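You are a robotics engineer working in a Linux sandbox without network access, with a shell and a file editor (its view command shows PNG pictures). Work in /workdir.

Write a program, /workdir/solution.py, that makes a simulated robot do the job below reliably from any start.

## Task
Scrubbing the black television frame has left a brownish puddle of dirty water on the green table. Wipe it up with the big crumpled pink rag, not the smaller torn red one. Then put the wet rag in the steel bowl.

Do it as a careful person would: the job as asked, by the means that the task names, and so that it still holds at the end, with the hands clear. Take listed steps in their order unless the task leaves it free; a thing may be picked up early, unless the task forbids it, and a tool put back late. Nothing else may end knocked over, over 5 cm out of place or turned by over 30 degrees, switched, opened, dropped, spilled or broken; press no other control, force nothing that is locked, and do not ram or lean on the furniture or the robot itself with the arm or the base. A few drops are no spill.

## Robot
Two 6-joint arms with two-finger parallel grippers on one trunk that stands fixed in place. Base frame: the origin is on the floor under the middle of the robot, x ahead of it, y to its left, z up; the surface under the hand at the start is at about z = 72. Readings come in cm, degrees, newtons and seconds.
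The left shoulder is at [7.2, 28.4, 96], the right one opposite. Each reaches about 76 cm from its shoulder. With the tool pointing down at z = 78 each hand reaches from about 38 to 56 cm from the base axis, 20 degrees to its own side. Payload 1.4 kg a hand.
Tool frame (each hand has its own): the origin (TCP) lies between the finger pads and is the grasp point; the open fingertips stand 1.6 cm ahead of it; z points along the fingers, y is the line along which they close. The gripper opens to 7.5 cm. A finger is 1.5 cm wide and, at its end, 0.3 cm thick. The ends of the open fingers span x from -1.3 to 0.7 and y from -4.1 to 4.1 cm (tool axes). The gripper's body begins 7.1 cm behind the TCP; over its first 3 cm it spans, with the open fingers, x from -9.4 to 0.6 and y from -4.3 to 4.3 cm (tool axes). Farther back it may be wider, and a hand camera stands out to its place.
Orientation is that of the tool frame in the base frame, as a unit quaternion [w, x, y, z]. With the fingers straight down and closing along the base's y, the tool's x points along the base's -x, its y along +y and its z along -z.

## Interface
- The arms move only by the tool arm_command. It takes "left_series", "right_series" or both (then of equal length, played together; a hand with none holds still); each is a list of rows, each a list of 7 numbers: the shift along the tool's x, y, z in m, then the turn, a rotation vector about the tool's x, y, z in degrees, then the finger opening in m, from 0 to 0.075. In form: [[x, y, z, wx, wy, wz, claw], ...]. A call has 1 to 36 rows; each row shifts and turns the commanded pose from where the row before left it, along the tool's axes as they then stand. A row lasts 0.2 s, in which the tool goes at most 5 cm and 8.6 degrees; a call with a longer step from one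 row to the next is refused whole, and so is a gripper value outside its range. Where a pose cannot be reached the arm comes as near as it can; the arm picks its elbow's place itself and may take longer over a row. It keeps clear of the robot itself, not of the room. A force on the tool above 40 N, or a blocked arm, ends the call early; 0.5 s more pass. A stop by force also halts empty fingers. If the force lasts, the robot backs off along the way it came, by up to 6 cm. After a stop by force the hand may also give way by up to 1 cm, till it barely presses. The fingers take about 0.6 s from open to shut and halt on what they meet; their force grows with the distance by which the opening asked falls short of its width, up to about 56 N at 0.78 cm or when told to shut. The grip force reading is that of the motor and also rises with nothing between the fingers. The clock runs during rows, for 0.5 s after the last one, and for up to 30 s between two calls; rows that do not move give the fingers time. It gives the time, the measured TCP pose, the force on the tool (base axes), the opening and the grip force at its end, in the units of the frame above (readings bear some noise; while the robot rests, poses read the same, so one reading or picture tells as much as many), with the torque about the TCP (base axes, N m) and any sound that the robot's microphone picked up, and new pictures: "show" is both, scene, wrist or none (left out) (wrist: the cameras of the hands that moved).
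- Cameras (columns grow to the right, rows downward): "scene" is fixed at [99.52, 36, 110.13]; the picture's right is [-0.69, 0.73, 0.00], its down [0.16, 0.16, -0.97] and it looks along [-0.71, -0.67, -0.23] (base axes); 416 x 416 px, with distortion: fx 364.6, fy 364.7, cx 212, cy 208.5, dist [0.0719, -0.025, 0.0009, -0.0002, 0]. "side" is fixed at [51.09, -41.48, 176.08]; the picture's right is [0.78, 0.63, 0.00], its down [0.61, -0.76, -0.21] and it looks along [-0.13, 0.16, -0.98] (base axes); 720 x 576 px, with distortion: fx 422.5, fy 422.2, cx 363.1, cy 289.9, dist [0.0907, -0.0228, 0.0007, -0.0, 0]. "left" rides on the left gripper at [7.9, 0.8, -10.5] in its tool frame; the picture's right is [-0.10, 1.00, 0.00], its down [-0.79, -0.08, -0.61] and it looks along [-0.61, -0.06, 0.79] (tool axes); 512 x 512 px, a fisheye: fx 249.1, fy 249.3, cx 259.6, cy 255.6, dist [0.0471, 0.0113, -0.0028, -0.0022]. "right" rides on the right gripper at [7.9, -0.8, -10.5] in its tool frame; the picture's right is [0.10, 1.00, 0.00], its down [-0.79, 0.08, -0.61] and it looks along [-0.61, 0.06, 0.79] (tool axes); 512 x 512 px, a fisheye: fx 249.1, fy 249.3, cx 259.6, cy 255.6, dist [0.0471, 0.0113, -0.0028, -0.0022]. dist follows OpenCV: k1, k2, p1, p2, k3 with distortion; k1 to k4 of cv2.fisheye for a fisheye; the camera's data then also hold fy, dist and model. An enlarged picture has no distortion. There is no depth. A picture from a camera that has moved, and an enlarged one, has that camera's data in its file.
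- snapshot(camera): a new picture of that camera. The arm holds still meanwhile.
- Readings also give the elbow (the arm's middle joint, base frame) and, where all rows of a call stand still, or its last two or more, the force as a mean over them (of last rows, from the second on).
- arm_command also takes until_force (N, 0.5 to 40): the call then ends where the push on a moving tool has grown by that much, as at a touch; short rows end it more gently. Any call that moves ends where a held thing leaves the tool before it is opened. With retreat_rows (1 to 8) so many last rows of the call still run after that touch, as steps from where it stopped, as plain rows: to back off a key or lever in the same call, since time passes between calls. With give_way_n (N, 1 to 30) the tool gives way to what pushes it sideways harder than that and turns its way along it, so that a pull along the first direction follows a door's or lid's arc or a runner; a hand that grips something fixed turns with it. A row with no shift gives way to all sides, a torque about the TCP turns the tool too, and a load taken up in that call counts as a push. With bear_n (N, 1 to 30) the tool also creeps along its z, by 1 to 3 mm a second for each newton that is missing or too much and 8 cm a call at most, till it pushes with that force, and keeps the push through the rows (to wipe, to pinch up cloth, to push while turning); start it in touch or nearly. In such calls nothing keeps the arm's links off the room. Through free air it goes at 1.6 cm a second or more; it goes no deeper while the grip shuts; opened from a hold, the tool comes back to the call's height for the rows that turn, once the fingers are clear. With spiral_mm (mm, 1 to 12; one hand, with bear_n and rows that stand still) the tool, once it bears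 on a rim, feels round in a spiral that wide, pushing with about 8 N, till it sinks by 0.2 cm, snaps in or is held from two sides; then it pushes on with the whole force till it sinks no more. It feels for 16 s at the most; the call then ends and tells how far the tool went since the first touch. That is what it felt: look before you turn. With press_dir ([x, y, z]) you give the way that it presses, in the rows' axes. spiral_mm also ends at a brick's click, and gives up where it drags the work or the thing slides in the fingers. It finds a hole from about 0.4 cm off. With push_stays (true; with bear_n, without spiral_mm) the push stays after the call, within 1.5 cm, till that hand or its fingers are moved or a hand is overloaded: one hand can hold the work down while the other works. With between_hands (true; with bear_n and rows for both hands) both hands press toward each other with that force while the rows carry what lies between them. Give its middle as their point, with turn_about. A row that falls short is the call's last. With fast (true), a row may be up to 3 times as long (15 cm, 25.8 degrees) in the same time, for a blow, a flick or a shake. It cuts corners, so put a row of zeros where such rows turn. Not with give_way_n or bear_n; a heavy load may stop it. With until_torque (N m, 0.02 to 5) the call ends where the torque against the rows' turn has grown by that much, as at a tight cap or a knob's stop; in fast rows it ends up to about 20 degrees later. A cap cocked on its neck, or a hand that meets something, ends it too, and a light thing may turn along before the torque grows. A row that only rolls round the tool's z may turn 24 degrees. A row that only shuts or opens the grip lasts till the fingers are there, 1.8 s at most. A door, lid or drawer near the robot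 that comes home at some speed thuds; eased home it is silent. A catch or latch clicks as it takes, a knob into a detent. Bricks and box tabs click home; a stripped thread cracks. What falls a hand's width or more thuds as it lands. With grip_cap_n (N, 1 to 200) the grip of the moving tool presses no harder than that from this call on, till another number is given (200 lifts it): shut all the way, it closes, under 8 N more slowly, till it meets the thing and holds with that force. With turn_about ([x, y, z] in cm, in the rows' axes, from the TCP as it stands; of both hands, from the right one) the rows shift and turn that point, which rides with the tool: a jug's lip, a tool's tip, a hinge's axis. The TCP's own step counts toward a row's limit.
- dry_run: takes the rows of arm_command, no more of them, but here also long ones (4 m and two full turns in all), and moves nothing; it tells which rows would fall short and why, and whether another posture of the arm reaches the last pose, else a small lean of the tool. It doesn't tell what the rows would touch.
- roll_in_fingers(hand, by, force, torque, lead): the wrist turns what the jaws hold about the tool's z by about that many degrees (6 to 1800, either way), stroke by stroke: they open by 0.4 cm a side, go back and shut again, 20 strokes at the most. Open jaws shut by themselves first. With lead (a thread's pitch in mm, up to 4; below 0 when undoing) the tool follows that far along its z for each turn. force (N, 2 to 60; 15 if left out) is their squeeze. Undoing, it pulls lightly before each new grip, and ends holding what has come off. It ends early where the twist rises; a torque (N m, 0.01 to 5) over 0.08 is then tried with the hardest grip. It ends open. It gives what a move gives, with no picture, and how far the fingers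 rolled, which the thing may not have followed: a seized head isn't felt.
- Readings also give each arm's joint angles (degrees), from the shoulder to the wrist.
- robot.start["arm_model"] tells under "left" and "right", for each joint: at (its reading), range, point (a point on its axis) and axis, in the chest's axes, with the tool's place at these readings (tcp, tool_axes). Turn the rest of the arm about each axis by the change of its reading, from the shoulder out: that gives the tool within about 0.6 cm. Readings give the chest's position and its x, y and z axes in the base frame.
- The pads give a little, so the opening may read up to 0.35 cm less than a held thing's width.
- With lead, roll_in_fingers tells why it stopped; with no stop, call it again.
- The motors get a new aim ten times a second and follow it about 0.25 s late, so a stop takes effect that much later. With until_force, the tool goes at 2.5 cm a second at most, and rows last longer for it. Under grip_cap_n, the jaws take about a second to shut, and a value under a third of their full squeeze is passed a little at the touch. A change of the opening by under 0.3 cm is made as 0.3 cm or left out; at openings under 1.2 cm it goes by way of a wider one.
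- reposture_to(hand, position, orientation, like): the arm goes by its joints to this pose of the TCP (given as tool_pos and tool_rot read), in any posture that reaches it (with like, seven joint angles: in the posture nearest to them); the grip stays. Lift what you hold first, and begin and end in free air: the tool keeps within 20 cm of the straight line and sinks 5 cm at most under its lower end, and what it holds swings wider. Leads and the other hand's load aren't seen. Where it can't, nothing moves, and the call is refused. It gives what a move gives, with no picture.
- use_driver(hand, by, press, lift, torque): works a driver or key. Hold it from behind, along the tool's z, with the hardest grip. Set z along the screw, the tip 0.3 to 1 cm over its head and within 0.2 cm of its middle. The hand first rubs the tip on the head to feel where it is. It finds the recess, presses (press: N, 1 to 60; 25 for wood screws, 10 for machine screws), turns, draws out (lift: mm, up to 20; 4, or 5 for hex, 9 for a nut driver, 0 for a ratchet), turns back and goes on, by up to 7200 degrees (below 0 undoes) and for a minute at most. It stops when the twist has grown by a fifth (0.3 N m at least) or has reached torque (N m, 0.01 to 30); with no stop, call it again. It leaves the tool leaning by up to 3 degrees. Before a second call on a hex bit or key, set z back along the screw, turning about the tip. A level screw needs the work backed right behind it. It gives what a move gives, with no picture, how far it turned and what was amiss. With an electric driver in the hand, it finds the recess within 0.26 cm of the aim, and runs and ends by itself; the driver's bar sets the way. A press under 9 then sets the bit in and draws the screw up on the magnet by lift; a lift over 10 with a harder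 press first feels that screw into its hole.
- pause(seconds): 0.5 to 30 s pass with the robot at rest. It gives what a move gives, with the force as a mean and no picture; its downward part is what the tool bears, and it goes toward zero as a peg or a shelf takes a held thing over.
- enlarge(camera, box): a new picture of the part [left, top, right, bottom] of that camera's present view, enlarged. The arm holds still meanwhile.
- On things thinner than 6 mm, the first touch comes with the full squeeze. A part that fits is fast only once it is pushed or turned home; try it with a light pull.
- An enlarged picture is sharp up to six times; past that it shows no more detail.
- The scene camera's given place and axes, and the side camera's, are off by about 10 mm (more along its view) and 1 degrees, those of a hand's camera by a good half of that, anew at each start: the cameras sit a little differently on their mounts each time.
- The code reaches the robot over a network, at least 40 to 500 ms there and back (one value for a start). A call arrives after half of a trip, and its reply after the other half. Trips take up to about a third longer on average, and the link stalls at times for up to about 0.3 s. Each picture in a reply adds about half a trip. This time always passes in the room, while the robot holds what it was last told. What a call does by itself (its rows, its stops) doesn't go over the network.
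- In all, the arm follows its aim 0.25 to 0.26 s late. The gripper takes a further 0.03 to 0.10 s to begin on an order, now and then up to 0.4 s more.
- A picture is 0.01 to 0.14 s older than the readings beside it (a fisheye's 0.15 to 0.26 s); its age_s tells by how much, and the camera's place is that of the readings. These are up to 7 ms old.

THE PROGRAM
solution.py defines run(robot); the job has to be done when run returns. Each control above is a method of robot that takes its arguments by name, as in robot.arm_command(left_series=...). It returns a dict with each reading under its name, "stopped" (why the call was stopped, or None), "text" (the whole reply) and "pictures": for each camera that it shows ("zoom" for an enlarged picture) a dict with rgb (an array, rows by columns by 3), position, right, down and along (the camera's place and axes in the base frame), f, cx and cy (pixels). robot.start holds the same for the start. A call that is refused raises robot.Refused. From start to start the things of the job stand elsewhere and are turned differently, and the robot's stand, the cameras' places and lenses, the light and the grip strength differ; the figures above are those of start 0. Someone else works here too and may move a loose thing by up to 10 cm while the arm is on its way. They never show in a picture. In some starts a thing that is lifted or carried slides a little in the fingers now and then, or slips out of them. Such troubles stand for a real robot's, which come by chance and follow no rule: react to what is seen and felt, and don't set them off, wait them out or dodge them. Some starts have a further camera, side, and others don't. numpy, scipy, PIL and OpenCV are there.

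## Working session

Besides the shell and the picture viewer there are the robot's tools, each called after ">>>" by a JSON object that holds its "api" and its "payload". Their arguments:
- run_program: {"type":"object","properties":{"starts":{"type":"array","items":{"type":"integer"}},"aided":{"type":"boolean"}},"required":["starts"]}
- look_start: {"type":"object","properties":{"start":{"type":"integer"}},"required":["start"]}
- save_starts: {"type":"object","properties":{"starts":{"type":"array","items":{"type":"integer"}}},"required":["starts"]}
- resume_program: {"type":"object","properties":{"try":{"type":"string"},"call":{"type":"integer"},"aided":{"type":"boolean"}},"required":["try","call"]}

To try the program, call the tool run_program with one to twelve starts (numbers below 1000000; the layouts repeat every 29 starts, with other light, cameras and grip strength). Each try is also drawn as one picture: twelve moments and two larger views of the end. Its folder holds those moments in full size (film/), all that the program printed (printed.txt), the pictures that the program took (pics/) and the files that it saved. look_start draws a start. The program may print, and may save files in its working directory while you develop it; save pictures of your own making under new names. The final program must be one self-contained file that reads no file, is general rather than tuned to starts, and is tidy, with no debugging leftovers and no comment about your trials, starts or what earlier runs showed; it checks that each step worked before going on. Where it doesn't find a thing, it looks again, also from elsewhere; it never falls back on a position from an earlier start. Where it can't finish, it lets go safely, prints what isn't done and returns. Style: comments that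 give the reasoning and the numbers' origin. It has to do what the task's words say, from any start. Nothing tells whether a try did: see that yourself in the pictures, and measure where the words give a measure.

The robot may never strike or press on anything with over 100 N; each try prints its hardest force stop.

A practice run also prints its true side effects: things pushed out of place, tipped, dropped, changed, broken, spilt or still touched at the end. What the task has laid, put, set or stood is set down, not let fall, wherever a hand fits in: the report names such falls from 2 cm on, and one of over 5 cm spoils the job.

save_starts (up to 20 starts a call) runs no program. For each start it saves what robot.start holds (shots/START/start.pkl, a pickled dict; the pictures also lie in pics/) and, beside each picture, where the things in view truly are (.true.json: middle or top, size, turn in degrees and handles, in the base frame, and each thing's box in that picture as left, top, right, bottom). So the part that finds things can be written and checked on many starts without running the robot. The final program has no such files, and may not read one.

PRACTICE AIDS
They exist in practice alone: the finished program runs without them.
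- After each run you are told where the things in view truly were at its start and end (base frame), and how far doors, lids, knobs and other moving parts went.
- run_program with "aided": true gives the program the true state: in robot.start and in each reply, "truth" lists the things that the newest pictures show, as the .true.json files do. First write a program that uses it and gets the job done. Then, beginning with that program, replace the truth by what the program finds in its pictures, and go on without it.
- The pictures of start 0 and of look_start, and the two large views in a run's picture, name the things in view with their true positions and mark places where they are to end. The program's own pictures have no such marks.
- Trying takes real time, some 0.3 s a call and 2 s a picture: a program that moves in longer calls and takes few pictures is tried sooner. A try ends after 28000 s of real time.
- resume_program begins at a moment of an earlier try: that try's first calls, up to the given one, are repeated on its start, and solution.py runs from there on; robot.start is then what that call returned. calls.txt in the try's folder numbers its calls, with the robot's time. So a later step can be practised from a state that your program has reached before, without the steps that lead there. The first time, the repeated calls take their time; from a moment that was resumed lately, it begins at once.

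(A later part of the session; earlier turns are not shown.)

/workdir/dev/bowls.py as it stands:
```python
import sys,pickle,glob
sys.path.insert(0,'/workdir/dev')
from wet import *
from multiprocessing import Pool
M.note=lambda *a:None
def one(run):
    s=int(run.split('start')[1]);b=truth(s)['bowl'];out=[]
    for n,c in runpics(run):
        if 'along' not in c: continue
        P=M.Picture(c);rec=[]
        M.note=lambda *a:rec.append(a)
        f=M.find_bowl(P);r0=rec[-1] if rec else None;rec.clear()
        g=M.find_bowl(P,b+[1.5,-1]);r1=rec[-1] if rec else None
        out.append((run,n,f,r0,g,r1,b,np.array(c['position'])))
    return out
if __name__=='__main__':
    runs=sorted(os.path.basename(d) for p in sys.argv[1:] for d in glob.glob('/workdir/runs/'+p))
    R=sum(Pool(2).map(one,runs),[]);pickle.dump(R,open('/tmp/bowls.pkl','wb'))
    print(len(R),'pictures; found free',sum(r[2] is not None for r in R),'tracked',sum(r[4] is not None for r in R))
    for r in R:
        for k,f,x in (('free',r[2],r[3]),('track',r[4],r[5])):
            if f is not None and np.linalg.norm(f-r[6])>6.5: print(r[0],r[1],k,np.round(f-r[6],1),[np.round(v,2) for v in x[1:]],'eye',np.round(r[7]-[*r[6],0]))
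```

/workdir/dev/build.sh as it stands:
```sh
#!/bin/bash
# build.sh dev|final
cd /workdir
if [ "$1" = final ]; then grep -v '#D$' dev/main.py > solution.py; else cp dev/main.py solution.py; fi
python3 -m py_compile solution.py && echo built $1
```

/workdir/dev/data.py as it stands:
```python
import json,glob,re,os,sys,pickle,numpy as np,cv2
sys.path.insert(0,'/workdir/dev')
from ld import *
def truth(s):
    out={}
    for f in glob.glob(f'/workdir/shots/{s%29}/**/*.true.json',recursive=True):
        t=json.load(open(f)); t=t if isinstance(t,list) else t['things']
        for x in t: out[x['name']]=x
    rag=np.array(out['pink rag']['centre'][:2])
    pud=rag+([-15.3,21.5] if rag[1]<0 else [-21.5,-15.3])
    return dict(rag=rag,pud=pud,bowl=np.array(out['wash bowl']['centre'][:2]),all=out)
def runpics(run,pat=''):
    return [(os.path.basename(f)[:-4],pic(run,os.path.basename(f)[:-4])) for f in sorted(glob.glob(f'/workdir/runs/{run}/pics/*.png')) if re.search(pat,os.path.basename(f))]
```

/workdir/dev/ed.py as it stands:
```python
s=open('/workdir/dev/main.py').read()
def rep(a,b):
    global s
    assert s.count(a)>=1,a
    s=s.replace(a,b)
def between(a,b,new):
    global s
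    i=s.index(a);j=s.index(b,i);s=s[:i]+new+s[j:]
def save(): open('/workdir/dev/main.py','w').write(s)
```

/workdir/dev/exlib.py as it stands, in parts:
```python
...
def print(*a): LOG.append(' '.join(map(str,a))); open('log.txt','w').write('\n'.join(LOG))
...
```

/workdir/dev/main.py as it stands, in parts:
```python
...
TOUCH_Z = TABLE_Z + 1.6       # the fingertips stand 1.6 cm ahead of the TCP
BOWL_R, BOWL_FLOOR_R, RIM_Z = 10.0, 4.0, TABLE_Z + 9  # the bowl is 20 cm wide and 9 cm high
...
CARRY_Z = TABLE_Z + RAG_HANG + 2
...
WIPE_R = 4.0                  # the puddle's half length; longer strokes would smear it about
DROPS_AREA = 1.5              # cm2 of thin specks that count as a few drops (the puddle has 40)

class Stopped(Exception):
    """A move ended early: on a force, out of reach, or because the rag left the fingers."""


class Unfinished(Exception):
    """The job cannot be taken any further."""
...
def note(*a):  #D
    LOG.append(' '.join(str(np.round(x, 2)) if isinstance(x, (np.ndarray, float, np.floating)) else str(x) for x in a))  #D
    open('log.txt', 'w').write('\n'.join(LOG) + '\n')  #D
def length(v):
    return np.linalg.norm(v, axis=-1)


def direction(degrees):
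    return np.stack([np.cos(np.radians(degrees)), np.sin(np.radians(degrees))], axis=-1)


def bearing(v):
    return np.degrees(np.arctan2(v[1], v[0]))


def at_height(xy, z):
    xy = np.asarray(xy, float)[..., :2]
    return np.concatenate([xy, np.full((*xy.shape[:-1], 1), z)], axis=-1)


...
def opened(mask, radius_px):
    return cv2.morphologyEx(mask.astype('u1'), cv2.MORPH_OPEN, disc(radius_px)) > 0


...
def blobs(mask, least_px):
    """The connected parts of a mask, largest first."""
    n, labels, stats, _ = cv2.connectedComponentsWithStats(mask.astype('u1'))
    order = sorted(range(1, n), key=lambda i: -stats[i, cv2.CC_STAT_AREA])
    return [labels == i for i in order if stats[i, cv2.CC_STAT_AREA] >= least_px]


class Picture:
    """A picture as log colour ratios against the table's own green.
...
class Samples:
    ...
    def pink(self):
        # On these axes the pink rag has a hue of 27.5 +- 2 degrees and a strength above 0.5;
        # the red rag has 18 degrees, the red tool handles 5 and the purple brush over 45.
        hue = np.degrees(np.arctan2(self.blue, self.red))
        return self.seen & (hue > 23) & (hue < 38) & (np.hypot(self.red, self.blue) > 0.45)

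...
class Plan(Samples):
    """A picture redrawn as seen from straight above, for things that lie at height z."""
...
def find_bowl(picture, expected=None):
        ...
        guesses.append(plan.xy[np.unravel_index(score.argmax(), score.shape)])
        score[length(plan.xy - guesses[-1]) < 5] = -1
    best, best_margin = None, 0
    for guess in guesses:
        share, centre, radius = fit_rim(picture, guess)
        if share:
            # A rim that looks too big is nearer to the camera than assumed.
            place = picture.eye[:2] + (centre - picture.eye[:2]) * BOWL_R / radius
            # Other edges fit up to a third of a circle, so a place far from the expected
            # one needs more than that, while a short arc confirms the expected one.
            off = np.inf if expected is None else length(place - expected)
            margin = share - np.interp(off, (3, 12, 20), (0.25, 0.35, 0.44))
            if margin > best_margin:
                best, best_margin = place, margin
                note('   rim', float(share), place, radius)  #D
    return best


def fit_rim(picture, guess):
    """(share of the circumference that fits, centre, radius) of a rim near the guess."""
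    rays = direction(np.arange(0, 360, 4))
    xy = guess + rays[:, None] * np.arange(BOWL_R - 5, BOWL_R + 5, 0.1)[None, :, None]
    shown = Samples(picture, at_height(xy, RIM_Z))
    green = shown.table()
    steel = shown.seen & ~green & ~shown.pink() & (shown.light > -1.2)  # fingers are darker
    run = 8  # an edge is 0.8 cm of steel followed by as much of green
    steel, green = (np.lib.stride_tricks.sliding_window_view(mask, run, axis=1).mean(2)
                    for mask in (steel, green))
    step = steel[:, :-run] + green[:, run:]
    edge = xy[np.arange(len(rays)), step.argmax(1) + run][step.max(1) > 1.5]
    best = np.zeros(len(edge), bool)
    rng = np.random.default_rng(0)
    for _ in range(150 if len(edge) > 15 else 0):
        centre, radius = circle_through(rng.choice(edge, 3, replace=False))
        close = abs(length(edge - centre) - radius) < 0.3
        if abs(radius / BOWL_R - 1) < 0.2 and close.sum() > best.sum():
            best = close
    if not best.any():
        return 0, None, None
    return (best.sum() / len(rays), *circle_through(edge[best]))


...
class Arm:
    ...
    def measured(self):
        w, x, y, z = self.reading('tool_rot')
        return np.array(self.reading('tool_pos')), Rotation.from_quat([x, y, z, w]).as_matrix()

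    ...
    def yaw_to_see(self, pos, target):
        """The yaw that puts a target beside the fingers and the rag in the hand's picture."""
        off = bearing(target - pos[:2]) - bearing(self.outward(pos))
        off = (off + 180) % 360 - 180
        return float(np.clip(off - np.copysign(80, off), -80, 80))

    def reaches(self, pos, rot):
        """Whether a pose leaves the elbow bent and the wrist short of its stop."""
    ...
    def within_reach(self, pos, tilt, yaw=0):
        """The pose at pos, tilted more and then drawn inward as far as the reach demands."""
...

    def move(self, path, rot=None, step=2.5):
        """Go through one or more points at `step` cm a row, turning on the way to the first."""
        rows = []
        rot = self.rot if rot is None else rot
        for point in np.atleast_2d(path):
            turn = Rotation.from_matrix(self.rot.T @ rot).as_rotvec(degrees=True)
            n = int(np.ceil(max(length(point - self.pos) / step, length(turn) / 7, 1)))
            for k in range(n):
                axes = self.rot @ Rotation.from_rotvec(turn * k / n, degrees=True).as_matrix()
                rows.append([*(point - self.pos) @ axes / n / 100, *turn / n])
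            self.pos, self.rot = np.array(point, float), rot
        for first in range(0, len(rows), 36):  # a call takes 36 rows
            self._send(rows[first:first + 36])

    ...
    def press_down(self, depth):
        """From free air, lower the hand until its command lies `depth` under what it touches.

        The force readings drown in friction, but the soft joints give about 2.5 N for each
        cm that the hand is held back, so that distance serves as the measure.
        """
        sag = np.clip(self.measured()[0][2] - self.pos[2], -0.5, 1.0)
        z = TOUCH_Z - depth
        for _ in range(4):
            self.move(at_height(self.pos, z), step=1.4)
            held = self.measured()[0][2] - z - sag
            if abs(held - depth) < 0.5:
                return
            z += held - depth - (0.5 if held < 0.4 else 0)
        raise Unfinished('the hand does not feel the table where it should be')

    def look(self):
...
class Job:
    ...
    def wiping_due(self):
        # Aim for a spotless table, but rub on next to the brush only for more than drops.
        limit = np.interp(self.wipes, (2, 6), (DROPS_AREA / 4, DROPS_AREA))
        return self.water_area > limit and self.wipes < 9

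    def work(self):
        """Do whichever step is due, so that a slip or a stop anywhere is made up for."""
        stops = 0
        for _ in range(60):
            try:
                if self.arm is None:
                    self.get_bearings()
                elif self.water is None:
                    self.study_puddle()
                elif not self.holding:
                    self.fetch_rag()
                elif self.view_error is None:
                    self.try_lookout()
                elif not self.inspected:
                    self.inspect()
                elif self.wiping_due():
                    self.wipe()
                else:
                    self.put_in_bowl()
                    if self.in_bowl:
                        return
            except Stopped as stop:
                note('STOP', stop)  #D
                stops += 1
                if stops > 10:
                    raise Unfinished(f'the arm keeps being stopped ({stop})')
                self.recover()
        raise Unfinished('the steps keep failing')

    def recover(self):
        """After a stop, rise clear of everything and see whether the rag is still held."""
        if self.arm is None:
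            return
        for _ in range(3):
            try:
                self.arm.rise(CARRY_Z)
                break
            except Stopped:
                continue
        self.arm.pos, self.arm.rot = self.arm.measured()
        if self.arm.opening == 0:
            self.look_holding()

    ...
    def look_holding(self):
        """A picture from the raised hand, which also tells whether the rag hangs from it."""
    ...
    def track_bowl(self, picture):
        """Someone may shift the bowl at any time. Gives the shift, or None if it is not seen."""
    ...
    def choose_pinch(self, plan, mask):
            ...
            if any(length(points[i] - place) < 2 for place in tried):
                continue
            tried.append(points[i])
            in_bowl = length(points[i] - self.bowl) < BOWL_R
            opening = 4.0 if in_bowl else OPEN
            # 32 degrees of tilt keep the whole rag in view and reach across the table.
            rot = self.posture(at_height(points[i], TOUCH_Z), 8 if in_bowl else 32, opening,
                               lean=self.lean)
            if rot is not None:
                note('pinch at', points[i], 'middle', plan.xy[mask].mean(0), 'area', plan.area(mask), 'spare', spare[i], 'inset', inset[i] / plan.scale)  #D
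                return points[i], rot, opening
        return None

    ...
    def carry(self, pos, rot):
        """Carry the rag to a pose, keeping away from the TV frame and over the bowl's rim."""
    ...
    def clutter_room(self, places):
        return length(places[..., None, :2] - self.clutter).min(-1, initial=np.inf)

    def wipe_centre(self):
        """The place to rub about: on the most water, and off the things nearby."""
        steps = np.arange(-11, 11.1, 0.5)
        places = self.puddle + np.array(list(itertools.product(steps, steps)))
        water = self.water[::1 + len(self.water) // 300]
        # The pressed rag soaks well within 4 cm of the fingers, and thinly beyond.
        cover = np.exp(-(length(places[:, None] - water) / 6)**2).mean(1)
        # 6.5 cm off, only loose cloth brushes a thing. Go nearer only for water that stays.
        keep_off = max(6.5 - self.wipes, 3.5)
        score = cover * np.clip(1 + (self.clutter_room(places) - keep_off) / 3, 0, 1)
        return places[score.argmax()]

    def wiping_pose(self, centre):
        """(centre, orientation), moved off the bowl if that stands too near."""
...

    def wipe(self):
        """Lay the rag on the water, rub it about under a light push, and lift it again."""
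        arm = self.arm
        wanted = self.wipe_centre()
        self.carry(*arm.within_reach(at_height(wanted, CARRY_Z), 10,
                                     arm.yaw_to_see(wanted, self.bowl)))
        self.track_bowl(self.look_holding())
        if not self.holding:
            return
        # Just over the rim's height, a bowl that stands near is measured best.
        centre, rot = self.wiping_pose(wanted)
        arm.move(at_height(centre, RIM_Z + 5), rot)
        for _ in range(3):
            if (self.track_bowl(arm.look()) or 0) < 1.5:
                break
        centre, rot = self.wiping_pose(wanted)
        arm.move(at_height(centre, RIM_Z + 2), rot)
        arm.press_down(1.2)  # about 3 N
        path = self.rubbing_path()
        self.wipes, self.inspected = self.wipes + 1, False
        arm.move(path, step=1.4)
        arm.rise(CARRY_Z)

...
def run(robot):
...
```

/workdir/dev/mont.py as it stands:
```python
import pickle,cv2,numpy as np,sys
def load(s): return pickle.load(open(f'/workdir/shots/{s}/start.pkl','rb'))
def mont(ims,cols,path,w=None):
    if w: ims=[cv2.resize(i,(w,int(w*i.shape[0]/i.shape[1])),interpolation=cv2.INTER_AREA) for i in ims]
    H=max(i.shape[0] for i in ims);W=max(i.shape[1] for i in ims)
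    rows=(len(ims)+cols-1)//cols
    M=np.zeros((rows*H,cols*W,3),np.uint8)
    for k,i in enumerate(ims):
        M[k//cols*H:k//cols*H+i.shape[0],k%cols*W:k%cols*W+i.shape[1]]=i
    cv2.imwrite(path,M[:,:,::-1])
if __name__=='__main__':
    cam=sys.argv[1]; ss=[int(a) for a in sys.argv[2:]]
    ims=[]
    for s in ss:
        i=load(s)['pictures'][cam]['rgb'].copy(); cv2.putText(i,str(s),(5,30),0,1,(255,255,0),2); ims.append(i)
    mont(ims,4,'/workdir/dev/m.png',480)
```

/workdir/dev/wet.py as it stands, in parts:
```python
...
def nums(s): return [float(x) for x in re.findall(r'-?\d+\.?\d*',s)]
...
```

View /workdir/dev/m.png

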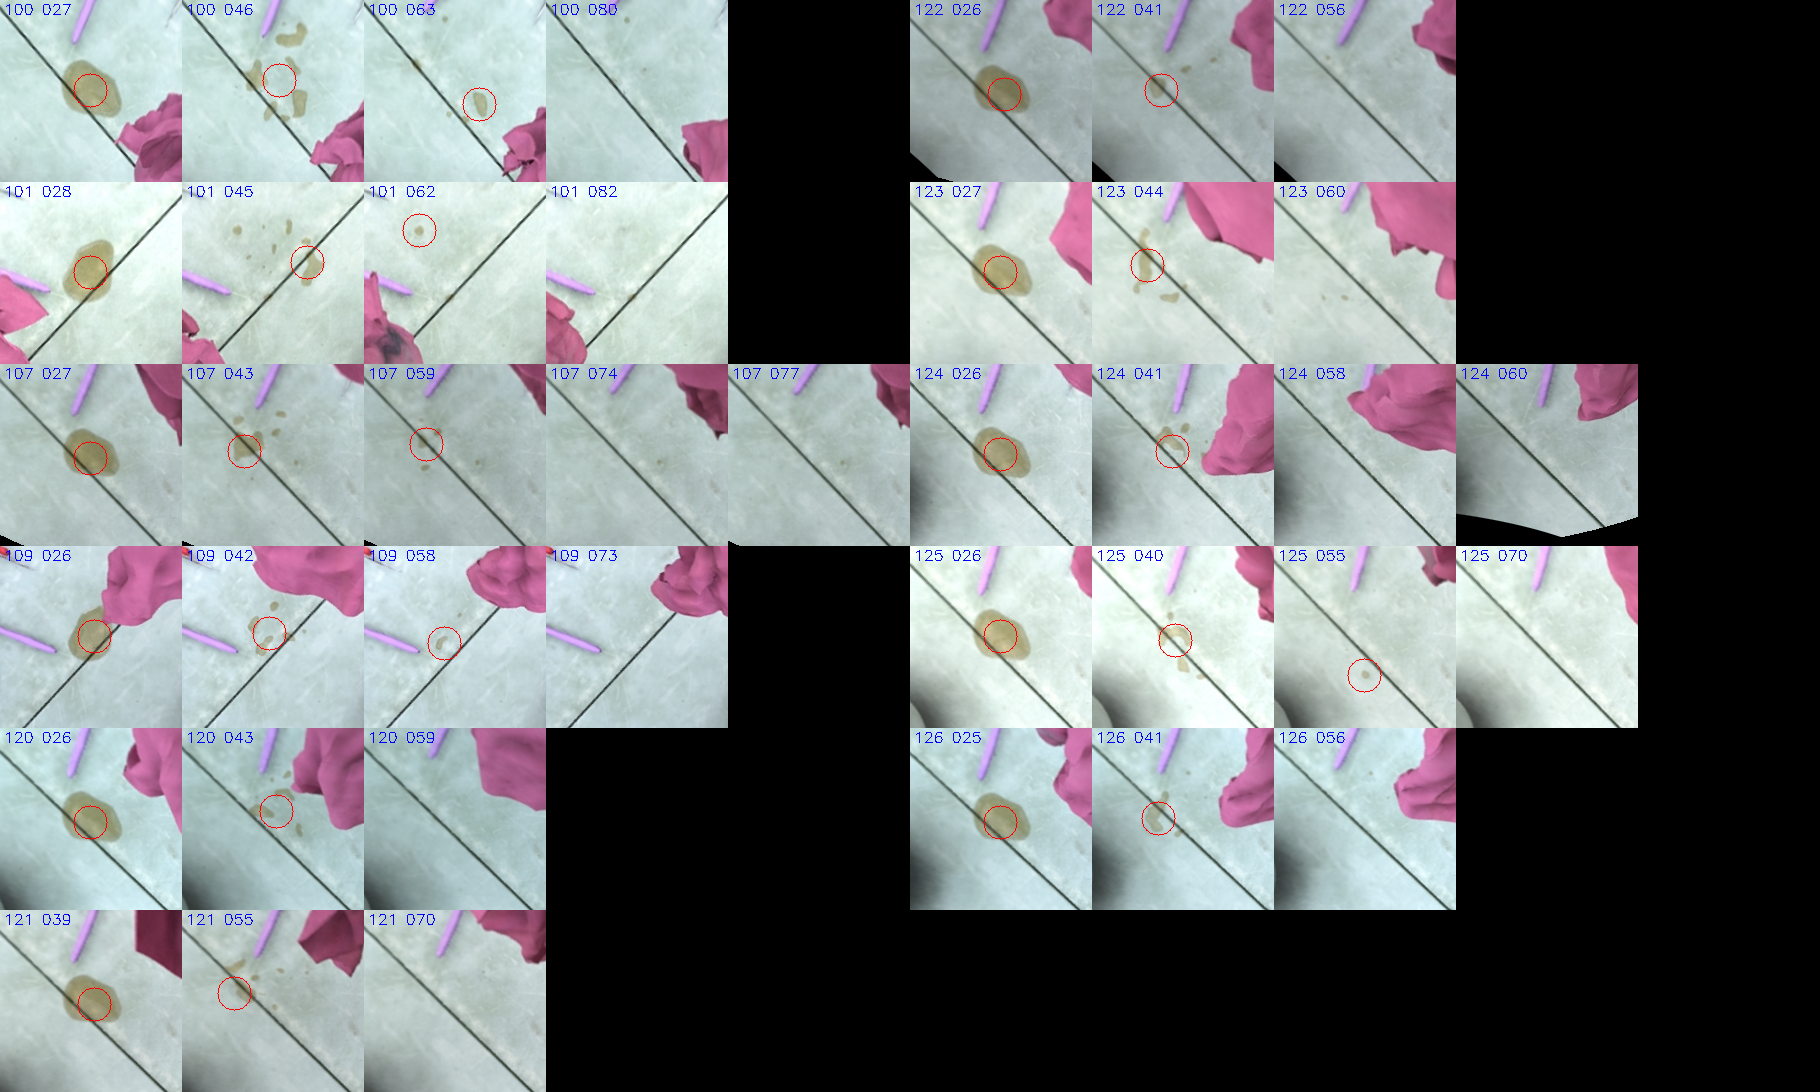

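```bash
cd /workdir && cat > dev/brush.py <<'E'
import sys,re,importlib.util,glob
sys.path.insert(0,'/workdir/dev')
from wet import *
def brush(run):
    L=open(f'/workdir/runs/{run}/log.txt').read().split('\n')
    pud=np.array(nums([l for l in L if l.startswith('puddle') and 'None' not in l][-1]))
    look=np.array(nums([l for l in L if l.startswith('view shift')][0])[:3])
    res=[]
    for n,c in runpics(run):
        if n.startswith('000') or 'along' not in c: continue
        p=np.array(c['position'])
        if p[2]<98 or p[2]>111 or np.linalg.norm(p[:2]-look[:2])>12.5: continue
        P=M.Plan(M.Picture(c),pud,25,72.8,4)
        hue=np.degrees(np.arctan2(P.blue,P.red))
        m=M.opened(P.seen&(hue>45)&(hue<80)&(np.hypot(P.red,P.blue)>.25)&(P.light>-.9),1)
        b=[x for x in M.blobs(m,25) if np.linalg.norm(P.xy[x]-pud,axis=1).min()<16]
        if not b: continue
        xy=P.xy[b[0]];d=np.linalg.svd(xy-xy.mean(0),full_matrices=False)[2][0];d=d*np.sign(d@(xy.mean(0)-pud))
        t=(xy-xy.mean(0))@d;tip=xy.mean(0)+d*t.min()
        res.append((n[:3],p,tip,M.bearing(d),np.ptp(t),d))
    r=res[0]
    def mid(q): return q[2]+8.5*q[5]
    print(run[4:],' '.join(f"{q[0]}:{np.linalg.norm(mid(q)-mid(r)):.1f}cm/{q[3]-r[3]:.0f}d(L{q[4]:.0f})" for q in res if np.linalg.norm(q[1]-r[1])<3))
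for r in sys.argv[1:]:
    try: brush(r)
    except Exception as e: print(r,e)
E
python3 dev/brush.py $(cd runs; ls -d 010_* | grep -v 128); grep -E "^(wipe at|water|posture|puddle)" runs/010_start100/log.txt | uniq | tr '\n' ';'; python3 - <<'E'
import cv2,glob,numpy as np
f=sorted(glob.glob('/workdir/runs/010_start100/film/*'));print([x.split('/')[-1] for x in f])
I=[cv2.imread(x) for x in f];I=[i for i in I if i.shape==I[0].shape][:12]
T=[cv2.resize(i[230:340,20:220],None,fx=2,fy=2,interpolation=cv2.INTER_CUBIC) for i in I]
cv2.imwrite('/workdir/dev/m.png',np.vstack([np.hstack(T[i:i+4]) for i in (0,4,8)]))
E
```

```text
start100 027:0.0cm/0d(L18) 046:1.4cm/1d(L17) 063:3.4cm/-13d(L15) 080:3.3cm/-14d(L15)
start101 028:0.0cm/0d(L6) 045:0.2cm/-0d(L14) 062:6.6cm/-2d(L7) 082:0.3cm/-0d(L13)
start107 027:0.0cm/0d(L16) 043:1.0cm/-2d(L15) 059:1.9cm/-11d(L14) 074:2.4cm/-10d(L8) 077:2.4cm/-11d(L15)
start109 026:0.0cm/0d(L14) 042:3.5cm/0d(L6) 058:5.6cm/0d(L9) 073:0.2cm/0d(L14)
start120 026:0.0cm/0d(L17) 043:1.1cm/4d(L17) 059:2.4cm/-6d(L17)
start121 039:0.0cm/0d(L16) 055:0.8cm/-1d(L15) 070:0.8cm/-1d(L15)
start122 026:0.0cm/0d(L17) 041:0.2cm/-0d(L17) 056:0.6cm/-6d(L16)
start123 027:0.0cm/0d(L18) 044:1.1cm/0d(L6) 060:2.0cm/-5d(L5)
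start124 026:0.0cm/0d(L17) 041:1.0cm/6d(L15) 058:4.5cm/6d(L13)
start125 026:0.0cm/0d(L18) 040:8.2cm/2d(L3) 055:1.2cm/2d(L17) 070:1.2cm/3d(L18)
start126 025:0.0cm/0d(L16) 041:0.7cm/-3d(L18) 056:1.2cm/-7d(L17)
puddle [ 60.01 -22.57];posture 20 62.73 0;puddle low [ 58.28 -22.44];water 44.69 clutter 65 6.73;posture 38 0 0;posture 14 53.9 0;wipe at [ 58.28 -22.44] extra 0;posture 14 59.51 0;wipe at [ 58.28 -22.44] extra 0;posture 18 56.81 0;wipe at [ 59.78 -23.44] extra 0;posture 16 63.43 0;wipe at [ 59.78 -23.44] extra 0;posture 10 49.1 0;wipe at [ 56.28 -25.94] extra 0;posture 10 54.13 0;wipe at [ 56.28 -25.94] extra 0;posture 8 0 0;['00_0s.png', '01_10s.png', '02_21s.png', '03_34s.png', '04_46s.png', '05_60s.png', '06_74s.png', '07_92s.png', '08_106s.png', '09_127s.png', '10_142s.png', '11_153s.png']
```

View /workdir/dev/m.png

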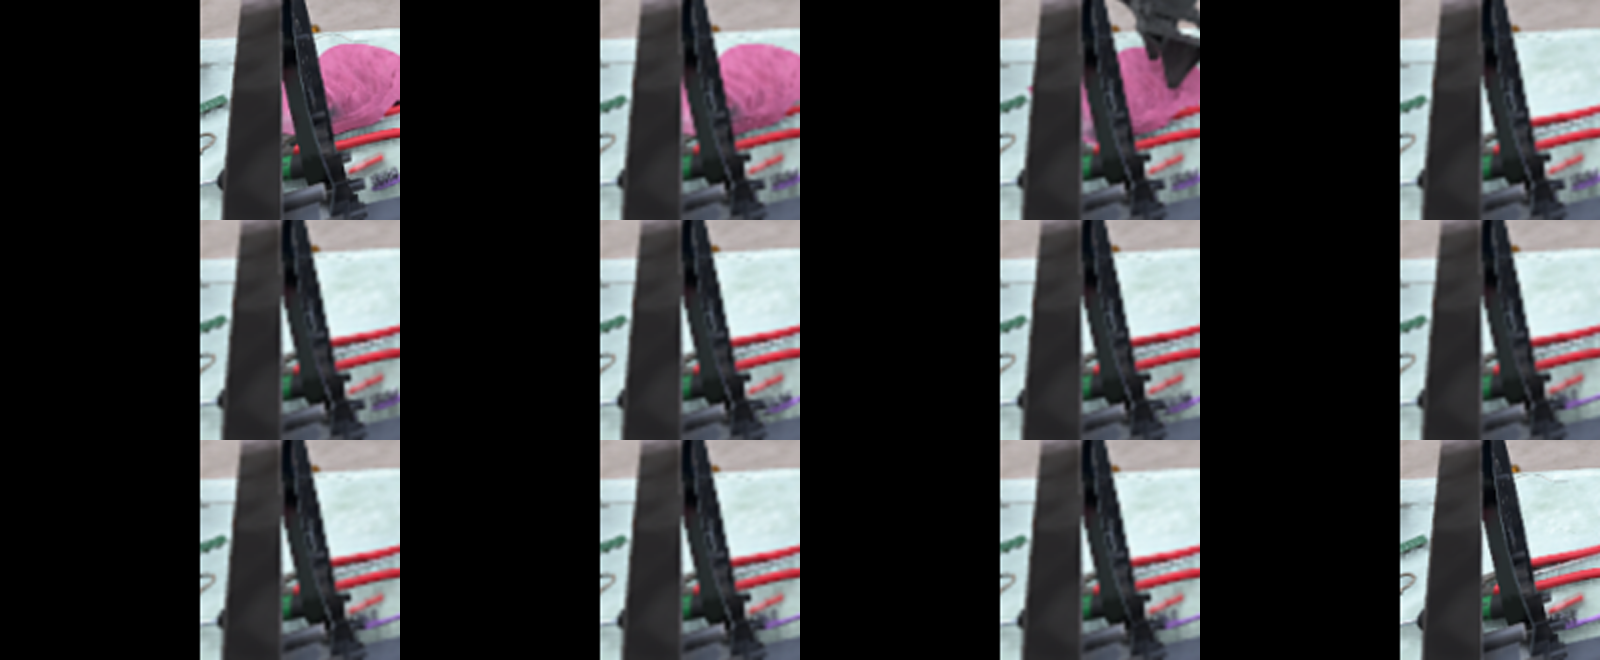

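```bash
cd /workdir/dev && cp main.py main_v2.py && python3 - <<'E'
from ed import *
rep('''    steel = shown.seen & ~green & ~shown.pink() & (shown.light > -1.2)  # fingers are darker
''','''    # Steel is about grey. The fingers are darker, and the rag's blurred edge is redder.
    steel = shown.seen & ~green & (shown.light > -1.2) & (shown.red < 0.3)
''')
rep('''            # Other edges fit up to a third of a circle, so a place far from the expected
            # one needs more than that, while a short arc confirms the expected one.
            off = np.inf if expected is None else length(place - expected)
            margin = share - np.interp(off, (3, 12, 20), (0.25, 0.35, 0.44))
''','''            # Other edges fit up to a third of a circle, so a new place needs more than that,
            # the more the farther off it is, while a short arc confirms the expected one.
            off = 20 if expected is None else length(place - expected)
            margin = share - np.interp(off, (3, 12, 20, 30), (0.25, 0.35, 0.44, 0.6))
''')
between('''    def wipe(self):''','''        arm.press_down(1.2)''','''    def landing_place(self, centre, rot):
        """Where the rag's lower end is to touch down: up to 5 cm farther from everything.

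        The hand goes on to the centre as it sinks, so that the loose cloth trails behind
        the fingers and is not shoved against the things beside the puddle.
        """
        offsets = np.array([[0, 0], *np.concatenate(
            [r * direction(np.arange(0, 360, 15)) for r in (2.5, 5)])])
        places = at_height(centre + offsets, RIM_Z + 5)
        # The heap spreads 6 cm and is dragged 5 cm; the bowl overhangs its foot.
        room = np.minimum(self.clutter_room(places), length(places[:, :2] - self.bowl) - 6)
        score = np.minimum(room, 12) - 0.2 * length(offsets)
        return max(zip(places, score), key=lambda entry: (self.arm.reaches(entry[0], rot), entry[1]))[0]

    def wipe(self):
        """Lay the rag on the water, rub it about under a light push, and lift it again."""
        arm = self.arm
        wanted = self.wipe_centre()
        landing = self.landing_place(*self.wiping_pose(wanted))
        self.carry(*arm.within_reach(at_height(landing, CARRY_Z), 10,
                                     arm.yaw_to_see(wanted, self.bowl)))
        self.track_bowl(self.look_holding())
        if not self.holding:
            return
        # Just over the rim's height, a bowl that stands near is measured best.
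        for _ in range(4):
            centre, rot = self.wiping_pose(wanted)
            arm.move(self.landing_place(centre, rot), rot)
            if (self.track_bowl(arm.look()) or 0) < 2:
                break
        note('landing', arm.pos)  #D
        centre, rot = self.wiping_pose(wanted)
        arm.move(at_height(centre, TOUCH_Z + 3.5), rot, step=1.5)
''')
rep("def move(self, path, rot=None, step=2.5):","def move(self, path, rot=None, step=2.0):")
rep("if stops > 10:","if stops > 15:")
save()
E
cd ..; python3 dev/bowls.py '009_*' '010_*' | cut -c1-100;  python3 dev/mock.py 12 13 14 26 15 26,slide=18 2>&1 | tail; grep -E "landing|wipe at" /tmp/mock/log.txt | uniq | head
```

```text
641 pictures; found free 311 tracked 460
009_start104 000_scene free [5.2 7.7] [np.float64(0.6), array([43.47, -0.41]), np.float64(10.82)] ey
009_start116 000_scene free [6.4 1.4] [np.float64(0.46), array([39.41, -8.44]), np.float64(10.04)] e
009_start116 000_scene track [6.4 1.4] [np.float64(0.46), array([39.41, -8.44]), np.float64(10.04)] 
009_start89 000_scene free [5.9 7.5] [np.float64(0.56), array([41.72, -1.81]), np.float64(11.12)] ey
009_start89 000_scene track [6.  7.6] [np.float64(0.58), array([41.83, -1.66]), np.float64(11.13)] e
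010_start122 000_scene free [4.1 5.3] [np.float64(0.58), array([41.94, -3.49]), np.float64(11.14)] e
010_start122 000_scene track [4.6 5.8] [np.float64(0.6), array([42.44, -2.96]), np.float64(11.22)] e
12 {} wet 0.0 off 0.1 z77 tv 6.5  gap 3.0  calls 42 pics 18 t 115 []  w 2 
13 {} wet 0.4 off 0.9 z77 tv 9.9  gap 2.3  calls 57 pics 24 t 155 []  w 3 SEARCH
14 {} wet 0.0 off 0.4 z77 tv 4.0 (array([16., 12., 81.]), 55, 17) gap 2.8  calls 31 pics 15 t 81 []  w 1 
26 {} wet 0.0 off 0.8 z77 tv 6.4  gap 1.6  calls 40 pics 19 t 113 []  w 2 
15 {} wet 0.0 off 0.7 z77 tv 7.8  gap 2.0  calls 42 pics 18 t 115 []  w 2 
26 {'slide': 18} wet 11.8 off 17.8 z76 tv 2.9 (array([ 6.,  1., 74.]), 52, 43) gap 1.2 (array([11.,  3., 74.]), 95) calls 57 pics 17 t 151 [] Giving up: the bowl leaves no room to wipe. Not done: the puddle is not wiped up. Not done: the rag is not in the bowl.  w 2 
wipe at [ 44.73 -27.45] extra 2
wipe at [ 43.01 -26.44] extra 0
wipe at [ 47.9  -25.41] extra 5
landing [ 46.6  -30.24  86.  ]
wipe at [ 49.87 -25.07] extra 7
wipe at [ 46.53 -23.6 ] extra 6
wipe at [ 46.8 -24.4] extra 6
landing [ 43.27 -20.87  86.  ]
wipe at [ 47.61 -23.63] extra 7
wipe at [ 46.65 -24.39] extra 6
```

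```bash
cd /workdir/dev && python3 - <<'E'
from ed import *
rep('''DROPS_AREA = 1.5 ''','''MAX_WIPES = 9                 # each wipe takes up two thirds of the water or more
DROPS_AREA = 1.5 ''')
rep("and self.wipes < 9","and self.wipes < MAX_WIPES")
rep('''            held = self.measured()[0][2] - z - sag
            if abs(held - depth) < 0.5:
                return
            z += held - depth - (0.5 if held < 0.4 else 0)
        raise Unfinished('the hand does not feel the table where it should be')
''','''            height = self.measured()[0][2]
            if height > TOUCH_Z + 4.5:  # the readings' error and the cloth make up 3 cm at most
                break
            held = height - z - sag
            if abs(held - depth) < 0.5:
                return
            z += held - depth - (0.5 if held < 0.4 else 0)
        raise Stopped('the hand does not meet the table where it should')
''')
rep('''    """A move ended early: on a force, out of reach, or because the rag left the fingers."""''',
'''    """A move did not end as planned: on a force, out of reach, or with the rag slipped out."""''')
between('''    def work(self):''','''    def recover(self):''','''    def next_step(self):
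        """Whichever step is due, so that a slip or a stop anywhere is made up for."""
        if self.arm is None:
            return self.get_bearings
        if self.water is None:
            return self.study_puddle
        if not self.holding:
            return self.fetch_rag
        if self.view_error is None:
            return self.try_lookout
        if not self.inspected:
            return self.inspect
        return self.wipe if self.wiping_due() else self.put_in_bowl

    def work(self):
        stops = 0
        for _ in range(60):
            step = self.next_step()
            try:
                step()
            except Stopped as stop:
                note('STOP', stop)  #D
                stops += 1
                if stops > 15:
                    raise Unfinished(f'the arm keeps being stopped ({stop})')
                self.recover()
            except Unfinished as trouble:
                if step != self.wipe:
                    raise
                print(f'No more wiping: {trouble}.')
                self.wipes = MAX_WIPES  # the bowl is still the best place for the rag
            if self.in_bowl:
                return
        raise Unfinished('the steps keep failing')

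''')
rep('''            if rot is not None:
                note('wipe at', place, 'extra', extra)  #D
''','''            if rot is not None and (extra == 0 or self.clutter_room(place) > 2):
                note('wipe at', place, 'extra', extra)  #D
''')
rep('''        return max(zip(places, score), key=lambda entry: (self.arm.reaches(entry[0], rot), entry[1]))[0]
''','''        reachable = [self.arm.reaches(place, rot) for place in places]
        return places[np.where(reachable, score, -np.inf).argmax()]
''')
save()
E
cd ..; python3 dev/mock.py 26,slide=18 3,slip=20 5,miss=2 2>&1 | tail; dev/build.sh dev
python3 - <<'E'
import glob,re,numpy as np
for d in sorted(glob.glob('/workdir/runs/00[1-8]_*')):
    t=''.join(open(f).read() for f in glob.glob(d+'/*.txt'))
    b=re.findall(r'wash bowl \[([-\d.]+), ([-\d.]+)',t)
    if b:
        b=np.array(b,float);m=np.linalg.norm(b-b[0],axis=1).max()
        if m>1: print(d.split('/')[-1],round(m,1),b[0],b[-1])
E
```

```text
26 {'slide': 18} wet 39.2 off 0.9 z77 tv 9.3  gap 2.4  calls 20 pics 13 t 50 [] No more wiping: the bowl leaves no room to wipe. Not done: the puddle is not wiped up.  w 9 
3 {'slip': 20} wet 0.2 off 1.0 z77 tv 7.5  gap 2.1  calls 55 pics 27 t 156 []  w 3 
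5 {'miss': 2} wet 0.0 off 0.4 z77 tv 3.3 (array([ 16., -17.,  79.]), 23, 43) gap 2.8  calls 59 pics 21 t 138 []  w 2 
built dev
```

```bash
cd /workdir/dev && python3 - <<'E'
from ed import *
rep('''        return places[score.argmax()]

    def wiping_pose''','''        score[length(places - self.bowl) < BOWL_R + 4] = -1  # the hand has no room there
        return places[score.argmax()]

    def wiping_pose''')
save()
E
cd ..; python3 dev/mock.py 26,slide=18 26,slide=25 26 2>&1 | tail; dev/build.sh dev; ls runs | grep -v -E "^(009|010)" | tr '\n' ' '; grep -l -i "bowl" runs/00[1-8]*/*.txt | head -40 | tr '\n' ' '; grep -i -h "bowl" runs/00[5-7]_start55/*.txt | head -12 | cut -c1-200
```

```text
26 {'slide': 18} wet 39.2 off 0.7 z77 tv 7.4  gap 2.6  calls 21 pics 14 t 53 [] No more wiping: the bowl leaves no room to wipe. Not done: the puddle is not wiped up.  w 9 
26 {'slide': 25} wet 7.2 off 0.8 z77 tv 2.4 (array([ 5., -6., 74.]), 52, 44) gap 1.1 (array([11., -2., 74.]), 49) calls 94 pics 29 t 267 []  w 5 
26 {} wet 0.0 off 0.8 z77 tv 6.4  gap 1.8  calls 40 pics 19 t 113 []  w 2 
built dev
003_start1 004_start1 005_start1 006_start1 007_start29 007_start31 007_start36 007_start42 007_start43 007_start49 007_start51 007_start55 007_start72 007_start80 007_start81 007_start99 008_start0 008_start1 008_start10 008_start12 008_start19 008_start25 008_start28 008_start3 008_start4 008_start5 008_start8 008_start9 runs/003_start1/printed.txt runs/007_start29/printed.txt runs/007_start31/printed.txt runs/007_start36/printed.txt runs/007_start42/printed.txt runs/007_start43/printed.txt runs/007_start49/printed.txt runs/007_start51/printed.txt runs/007_start55/printed.txt runs/007_start72/printed.txt runs/007_start80/printed.txt runs/007_start81/printed.txt runs/007_start99/printed.txt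 runs/008_start0/log.txt runs/008_start1/log.txt runs/008_start10/log.txt runs/008_start12/log.txt runs/008_start19/log.txt runs/008_start25/log.txt runs/008_start28/log.txt runs/008_start3/log.txt runs/008_start4/log.txt runs/008_start5/log.txt runs/008_start8/log.txt runs/008_start9/log.txt TRUTH [('pink rag', [61.5, -49.3, 73.0]), ('wash bowl', [31.3, -21.2, 76.5])]
TRUTH [('pink rag', [61.5, -49.3, 73.0]), ('wash bowl', [31.3, -21.2, 76.5]), ('purple toothbrush', [60.2, -28.4, 72.8])]
TRUTH [('pink rag', [61.5, -49.3, 73.0]), ('wash bowl', [33.9, -25.2, 76.5]), ('purple toothbrush', [60.2, -28.4, 72.8])]
TRUTH [('pink rag', [61.5, -49.3, 73.0]), ('wash bowl', [35.5, -30.7, 76.5]), ('purple toothbrush', [60.2, -28.4, 72.8])]
TRUTH [('pink rag', [61.5, -49.3, 73.0]), ('wash bowl', [35.5, -30.7, 76.5]), ('purple toothbrush', [60.2, -28.4, 72.8])]
TRUTH [('pink rag', [61.5, -49.3, 73.0]), ('wash bowl', [35.5, -30.7, 76.5]), ('purple toothbrush', [60.2, -28.4, 72.8])]
TRUTH [('pink rag', [61.5, -49.3, 73.0]), ('wash bowl', [35.5, -30.7, 76.5]), ('purple toothbrush', [60.2, -28.4, 72.8])]
```

```bash
cd /workdir && python3 - <<'E'
import glob,re,numpy as np
for d in sorted(glob.glob('/workdir/runs/007_*')):
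    t=open(d+'/printed.txt').read()
    b=re.findall(r"'wash bowl', \[([-\d.]+), ([-\d.]+)",t)
    if b:
        b=np.array(b,float);m=np.linalg.norm(b-b[0],axis=1)
        print(d.split('/')[-1],round(m.max(),1),b[0],b[-1],'first at',(m>1).argmax())
E
head -14 runs/007_start55/printed.txt | cut -c1-170;  head -16 runs/007_start36/printed.txt | grep -v TRUTH| cut -c1-120
```

```text
007_start29 0.6 [33.  -9.8] [33.4 -9.3] first at 0
007_start31 0.0 [35.8 -9.3] [35.8 -9.3] first at 0
007_start36 0.0 [ 29.1 -17.3] [ 29.1 -17.3] first at 0
007_start42 3.0 [34.4 -7. ] [32.4 -9.2] first at 6
007_start43 0.7 [34.9  7.4] [35.5  7.1] first at 0
007_start49 0.0 [ 30.6 -13.4] [ 30.6 -13.4] first at 0
007_start51 0.0 [28.4 11.3] [28.4 11.3] first at 0
007_start55 10.4 [ 31.3 -21.2] [ 35.5 -30.7] first at 2
007_start72 0.0 [34.9  7.4] [34.9  7.4] first at 0
007_start80 0.0 [28.4 11.3] [28.4 11.3] first at 0
007_start81 0.6 [39.6  0.6] [39.6  0. ] first at 0
007_start99 5.2 [ 30. -12.] [ 32.3 -16.7] first at 6
CAMS ['scene', 'right', 'left', 'side']
go         t=2.2 cmd=[32. 24. 97.] meas=[31.87 24.01 96.9 ] dR=[0.1 0.1 0.4] F=[-0.8, -1.5, -0.7] w=7.49 g=0.1 stop=
        pink rag [61.5, -49.3, 73.0] 75.4 [[62.4, -40.6, 72.6], [52.2, -52.9, 72.1], [69.7, -62.2, 72.1], [71.6, -48.7, 72.1]] 0.77
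TRUTH [('pink rag', [61.5, -49.3, 73.0]), ('wash bowl', [31.3, -21.2, 76.5])]
go         t=3.6 cmd=[ 38.52 -27.83  97.  ] meas=[ 38.38 -27.89  97.33] dR=[ 0.  -0.3 -0.7] F=[2.7, 1.5, 3.5] w=7.49 g=0.1 stop=
        pink rag [61.5, -49.3, 73.0] 75.4 [[62.4, -40.6, 72.6], [52.2, -52.9, 72.1], [69.7, -62.2, 72.1], [71.6, -48.7, 72.1]] 0.77
        purple toothbrush [60.2, -28.4, 72.8] -21.0
TRUTH [('pink rag', [61.5, -49.3, 73.0]), ('wash bowl', [31.3, -21.2, 76.5]), ('purple toothbrush', [60.2, -28.4, 72.8])]
go         t=5.1 cmd=[ 44.5  -27.43  81.  ] meas=[ 44.57 -27.54  81.44] dR=[-0.1 -0.8 -0.4] F=[-5.3, -0.9, 0.6] w=7.49 g=0.1 stop=
        pink rag [61.5, -49.3, 73.0] 75.4 [[62.4, -40.6, 72.6], [52.2, -52.9, 72.1], [69.7, -62.2, 72.1], [71.6, -48.7, 72.1]] 0.77
        purple toothbrush [60.2, -28.4, 72.8] -21.0
TRUTH [('pink rag', [61.5, -49.3, 73.0]), ('wash bowl', [33.9, -25.2, 76.5]), ('purple toothbrush', [60.2, -28.4, 72.8])]
go         t=6.9 cmd=[ 50.17 -45.36  87.  ] meas=[ 49.92 -45.14  86.48] dR=[0.  1.1 0.5] F=[-1.2, -0.7, -2.4] w=7.49 g=0.2 stop=
        pink rag [61.5, -49.3, 73.0] 75.4 [[62.4, -40.6, 72.6], [52.2, -52.9, 72.1], [69.7, -62.2, 72.1], [71.6, -48.7, 72.1]] 0.77
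CAMS ['scene', 'right', 'left', 'side']
go         t=2.3 cmd=[32. 24. 97.] meas=[32.22 23.88 97.08] dR=[ 0.4 -0.1  0.2] F=[2.9, -1.8, 2.2] w=7.49 g=0.0 stop=
        pink rag [68.6, -49.3, 73.0] 75.4 [[69.4, -40.6, 72.6], [59.3, -52.9, 72.1], [76.8, -62.2, 72.1], [78.7, -48.7, 
go         t=4.4 cmd=[ 45.61 -27.75  97.  ] meas=[ 45.21 -27.98  97.12] dR=[0.1 0.2 0.3] F=[-6.0, -0.1, -2.5] w=7.49 g=0
        pink rag [68.6, -49.3, 73.0] 75.4 [[69.4, -40.6, 72.6], [59.3, -52.9, 72.1], [76.8, -62.2, 72.1], [78.7, -48.7, 
        purple toothbrush [67.3, -28.4, 72.8] -21.0
go         t=6.5 cmd=[ 51.6  -27.41  81.  ] meas=[ 51.53 -27.62  81.32] dR=[ 0.   0.1 -0.1] F=[1.0, -0.8, 0.3] w=7.49 g=
        pink rag [68.6, -49.3, 73.0] 75.4 [[69.4, -40.6, 72.6], [59.3, -52.9, 72.1], [76.8, -62.2, 72.1], [78.7, -48.7, 
        purple toothbrush [67.3, -28.4, 72.8] -21.0
go         t=8.8 cmd=[ 57.13 -45.76  87.  ] meas=[ 56.85 -45.67  86.53] dR=[-0.1  0.9  0.1] F=[3.1, -1.0, -0.1] w=7.49 g
        pink rag [68.6, -49.3, 73.0] 75.4 [[69.4, -40.6, 72.6], [59.3, -52.9, 72.1], [76.8, -62.2, 72.1], [78.7, -48.7, 
        purple toothbrush [67.3, -28.4, 72.8] -21.0
```

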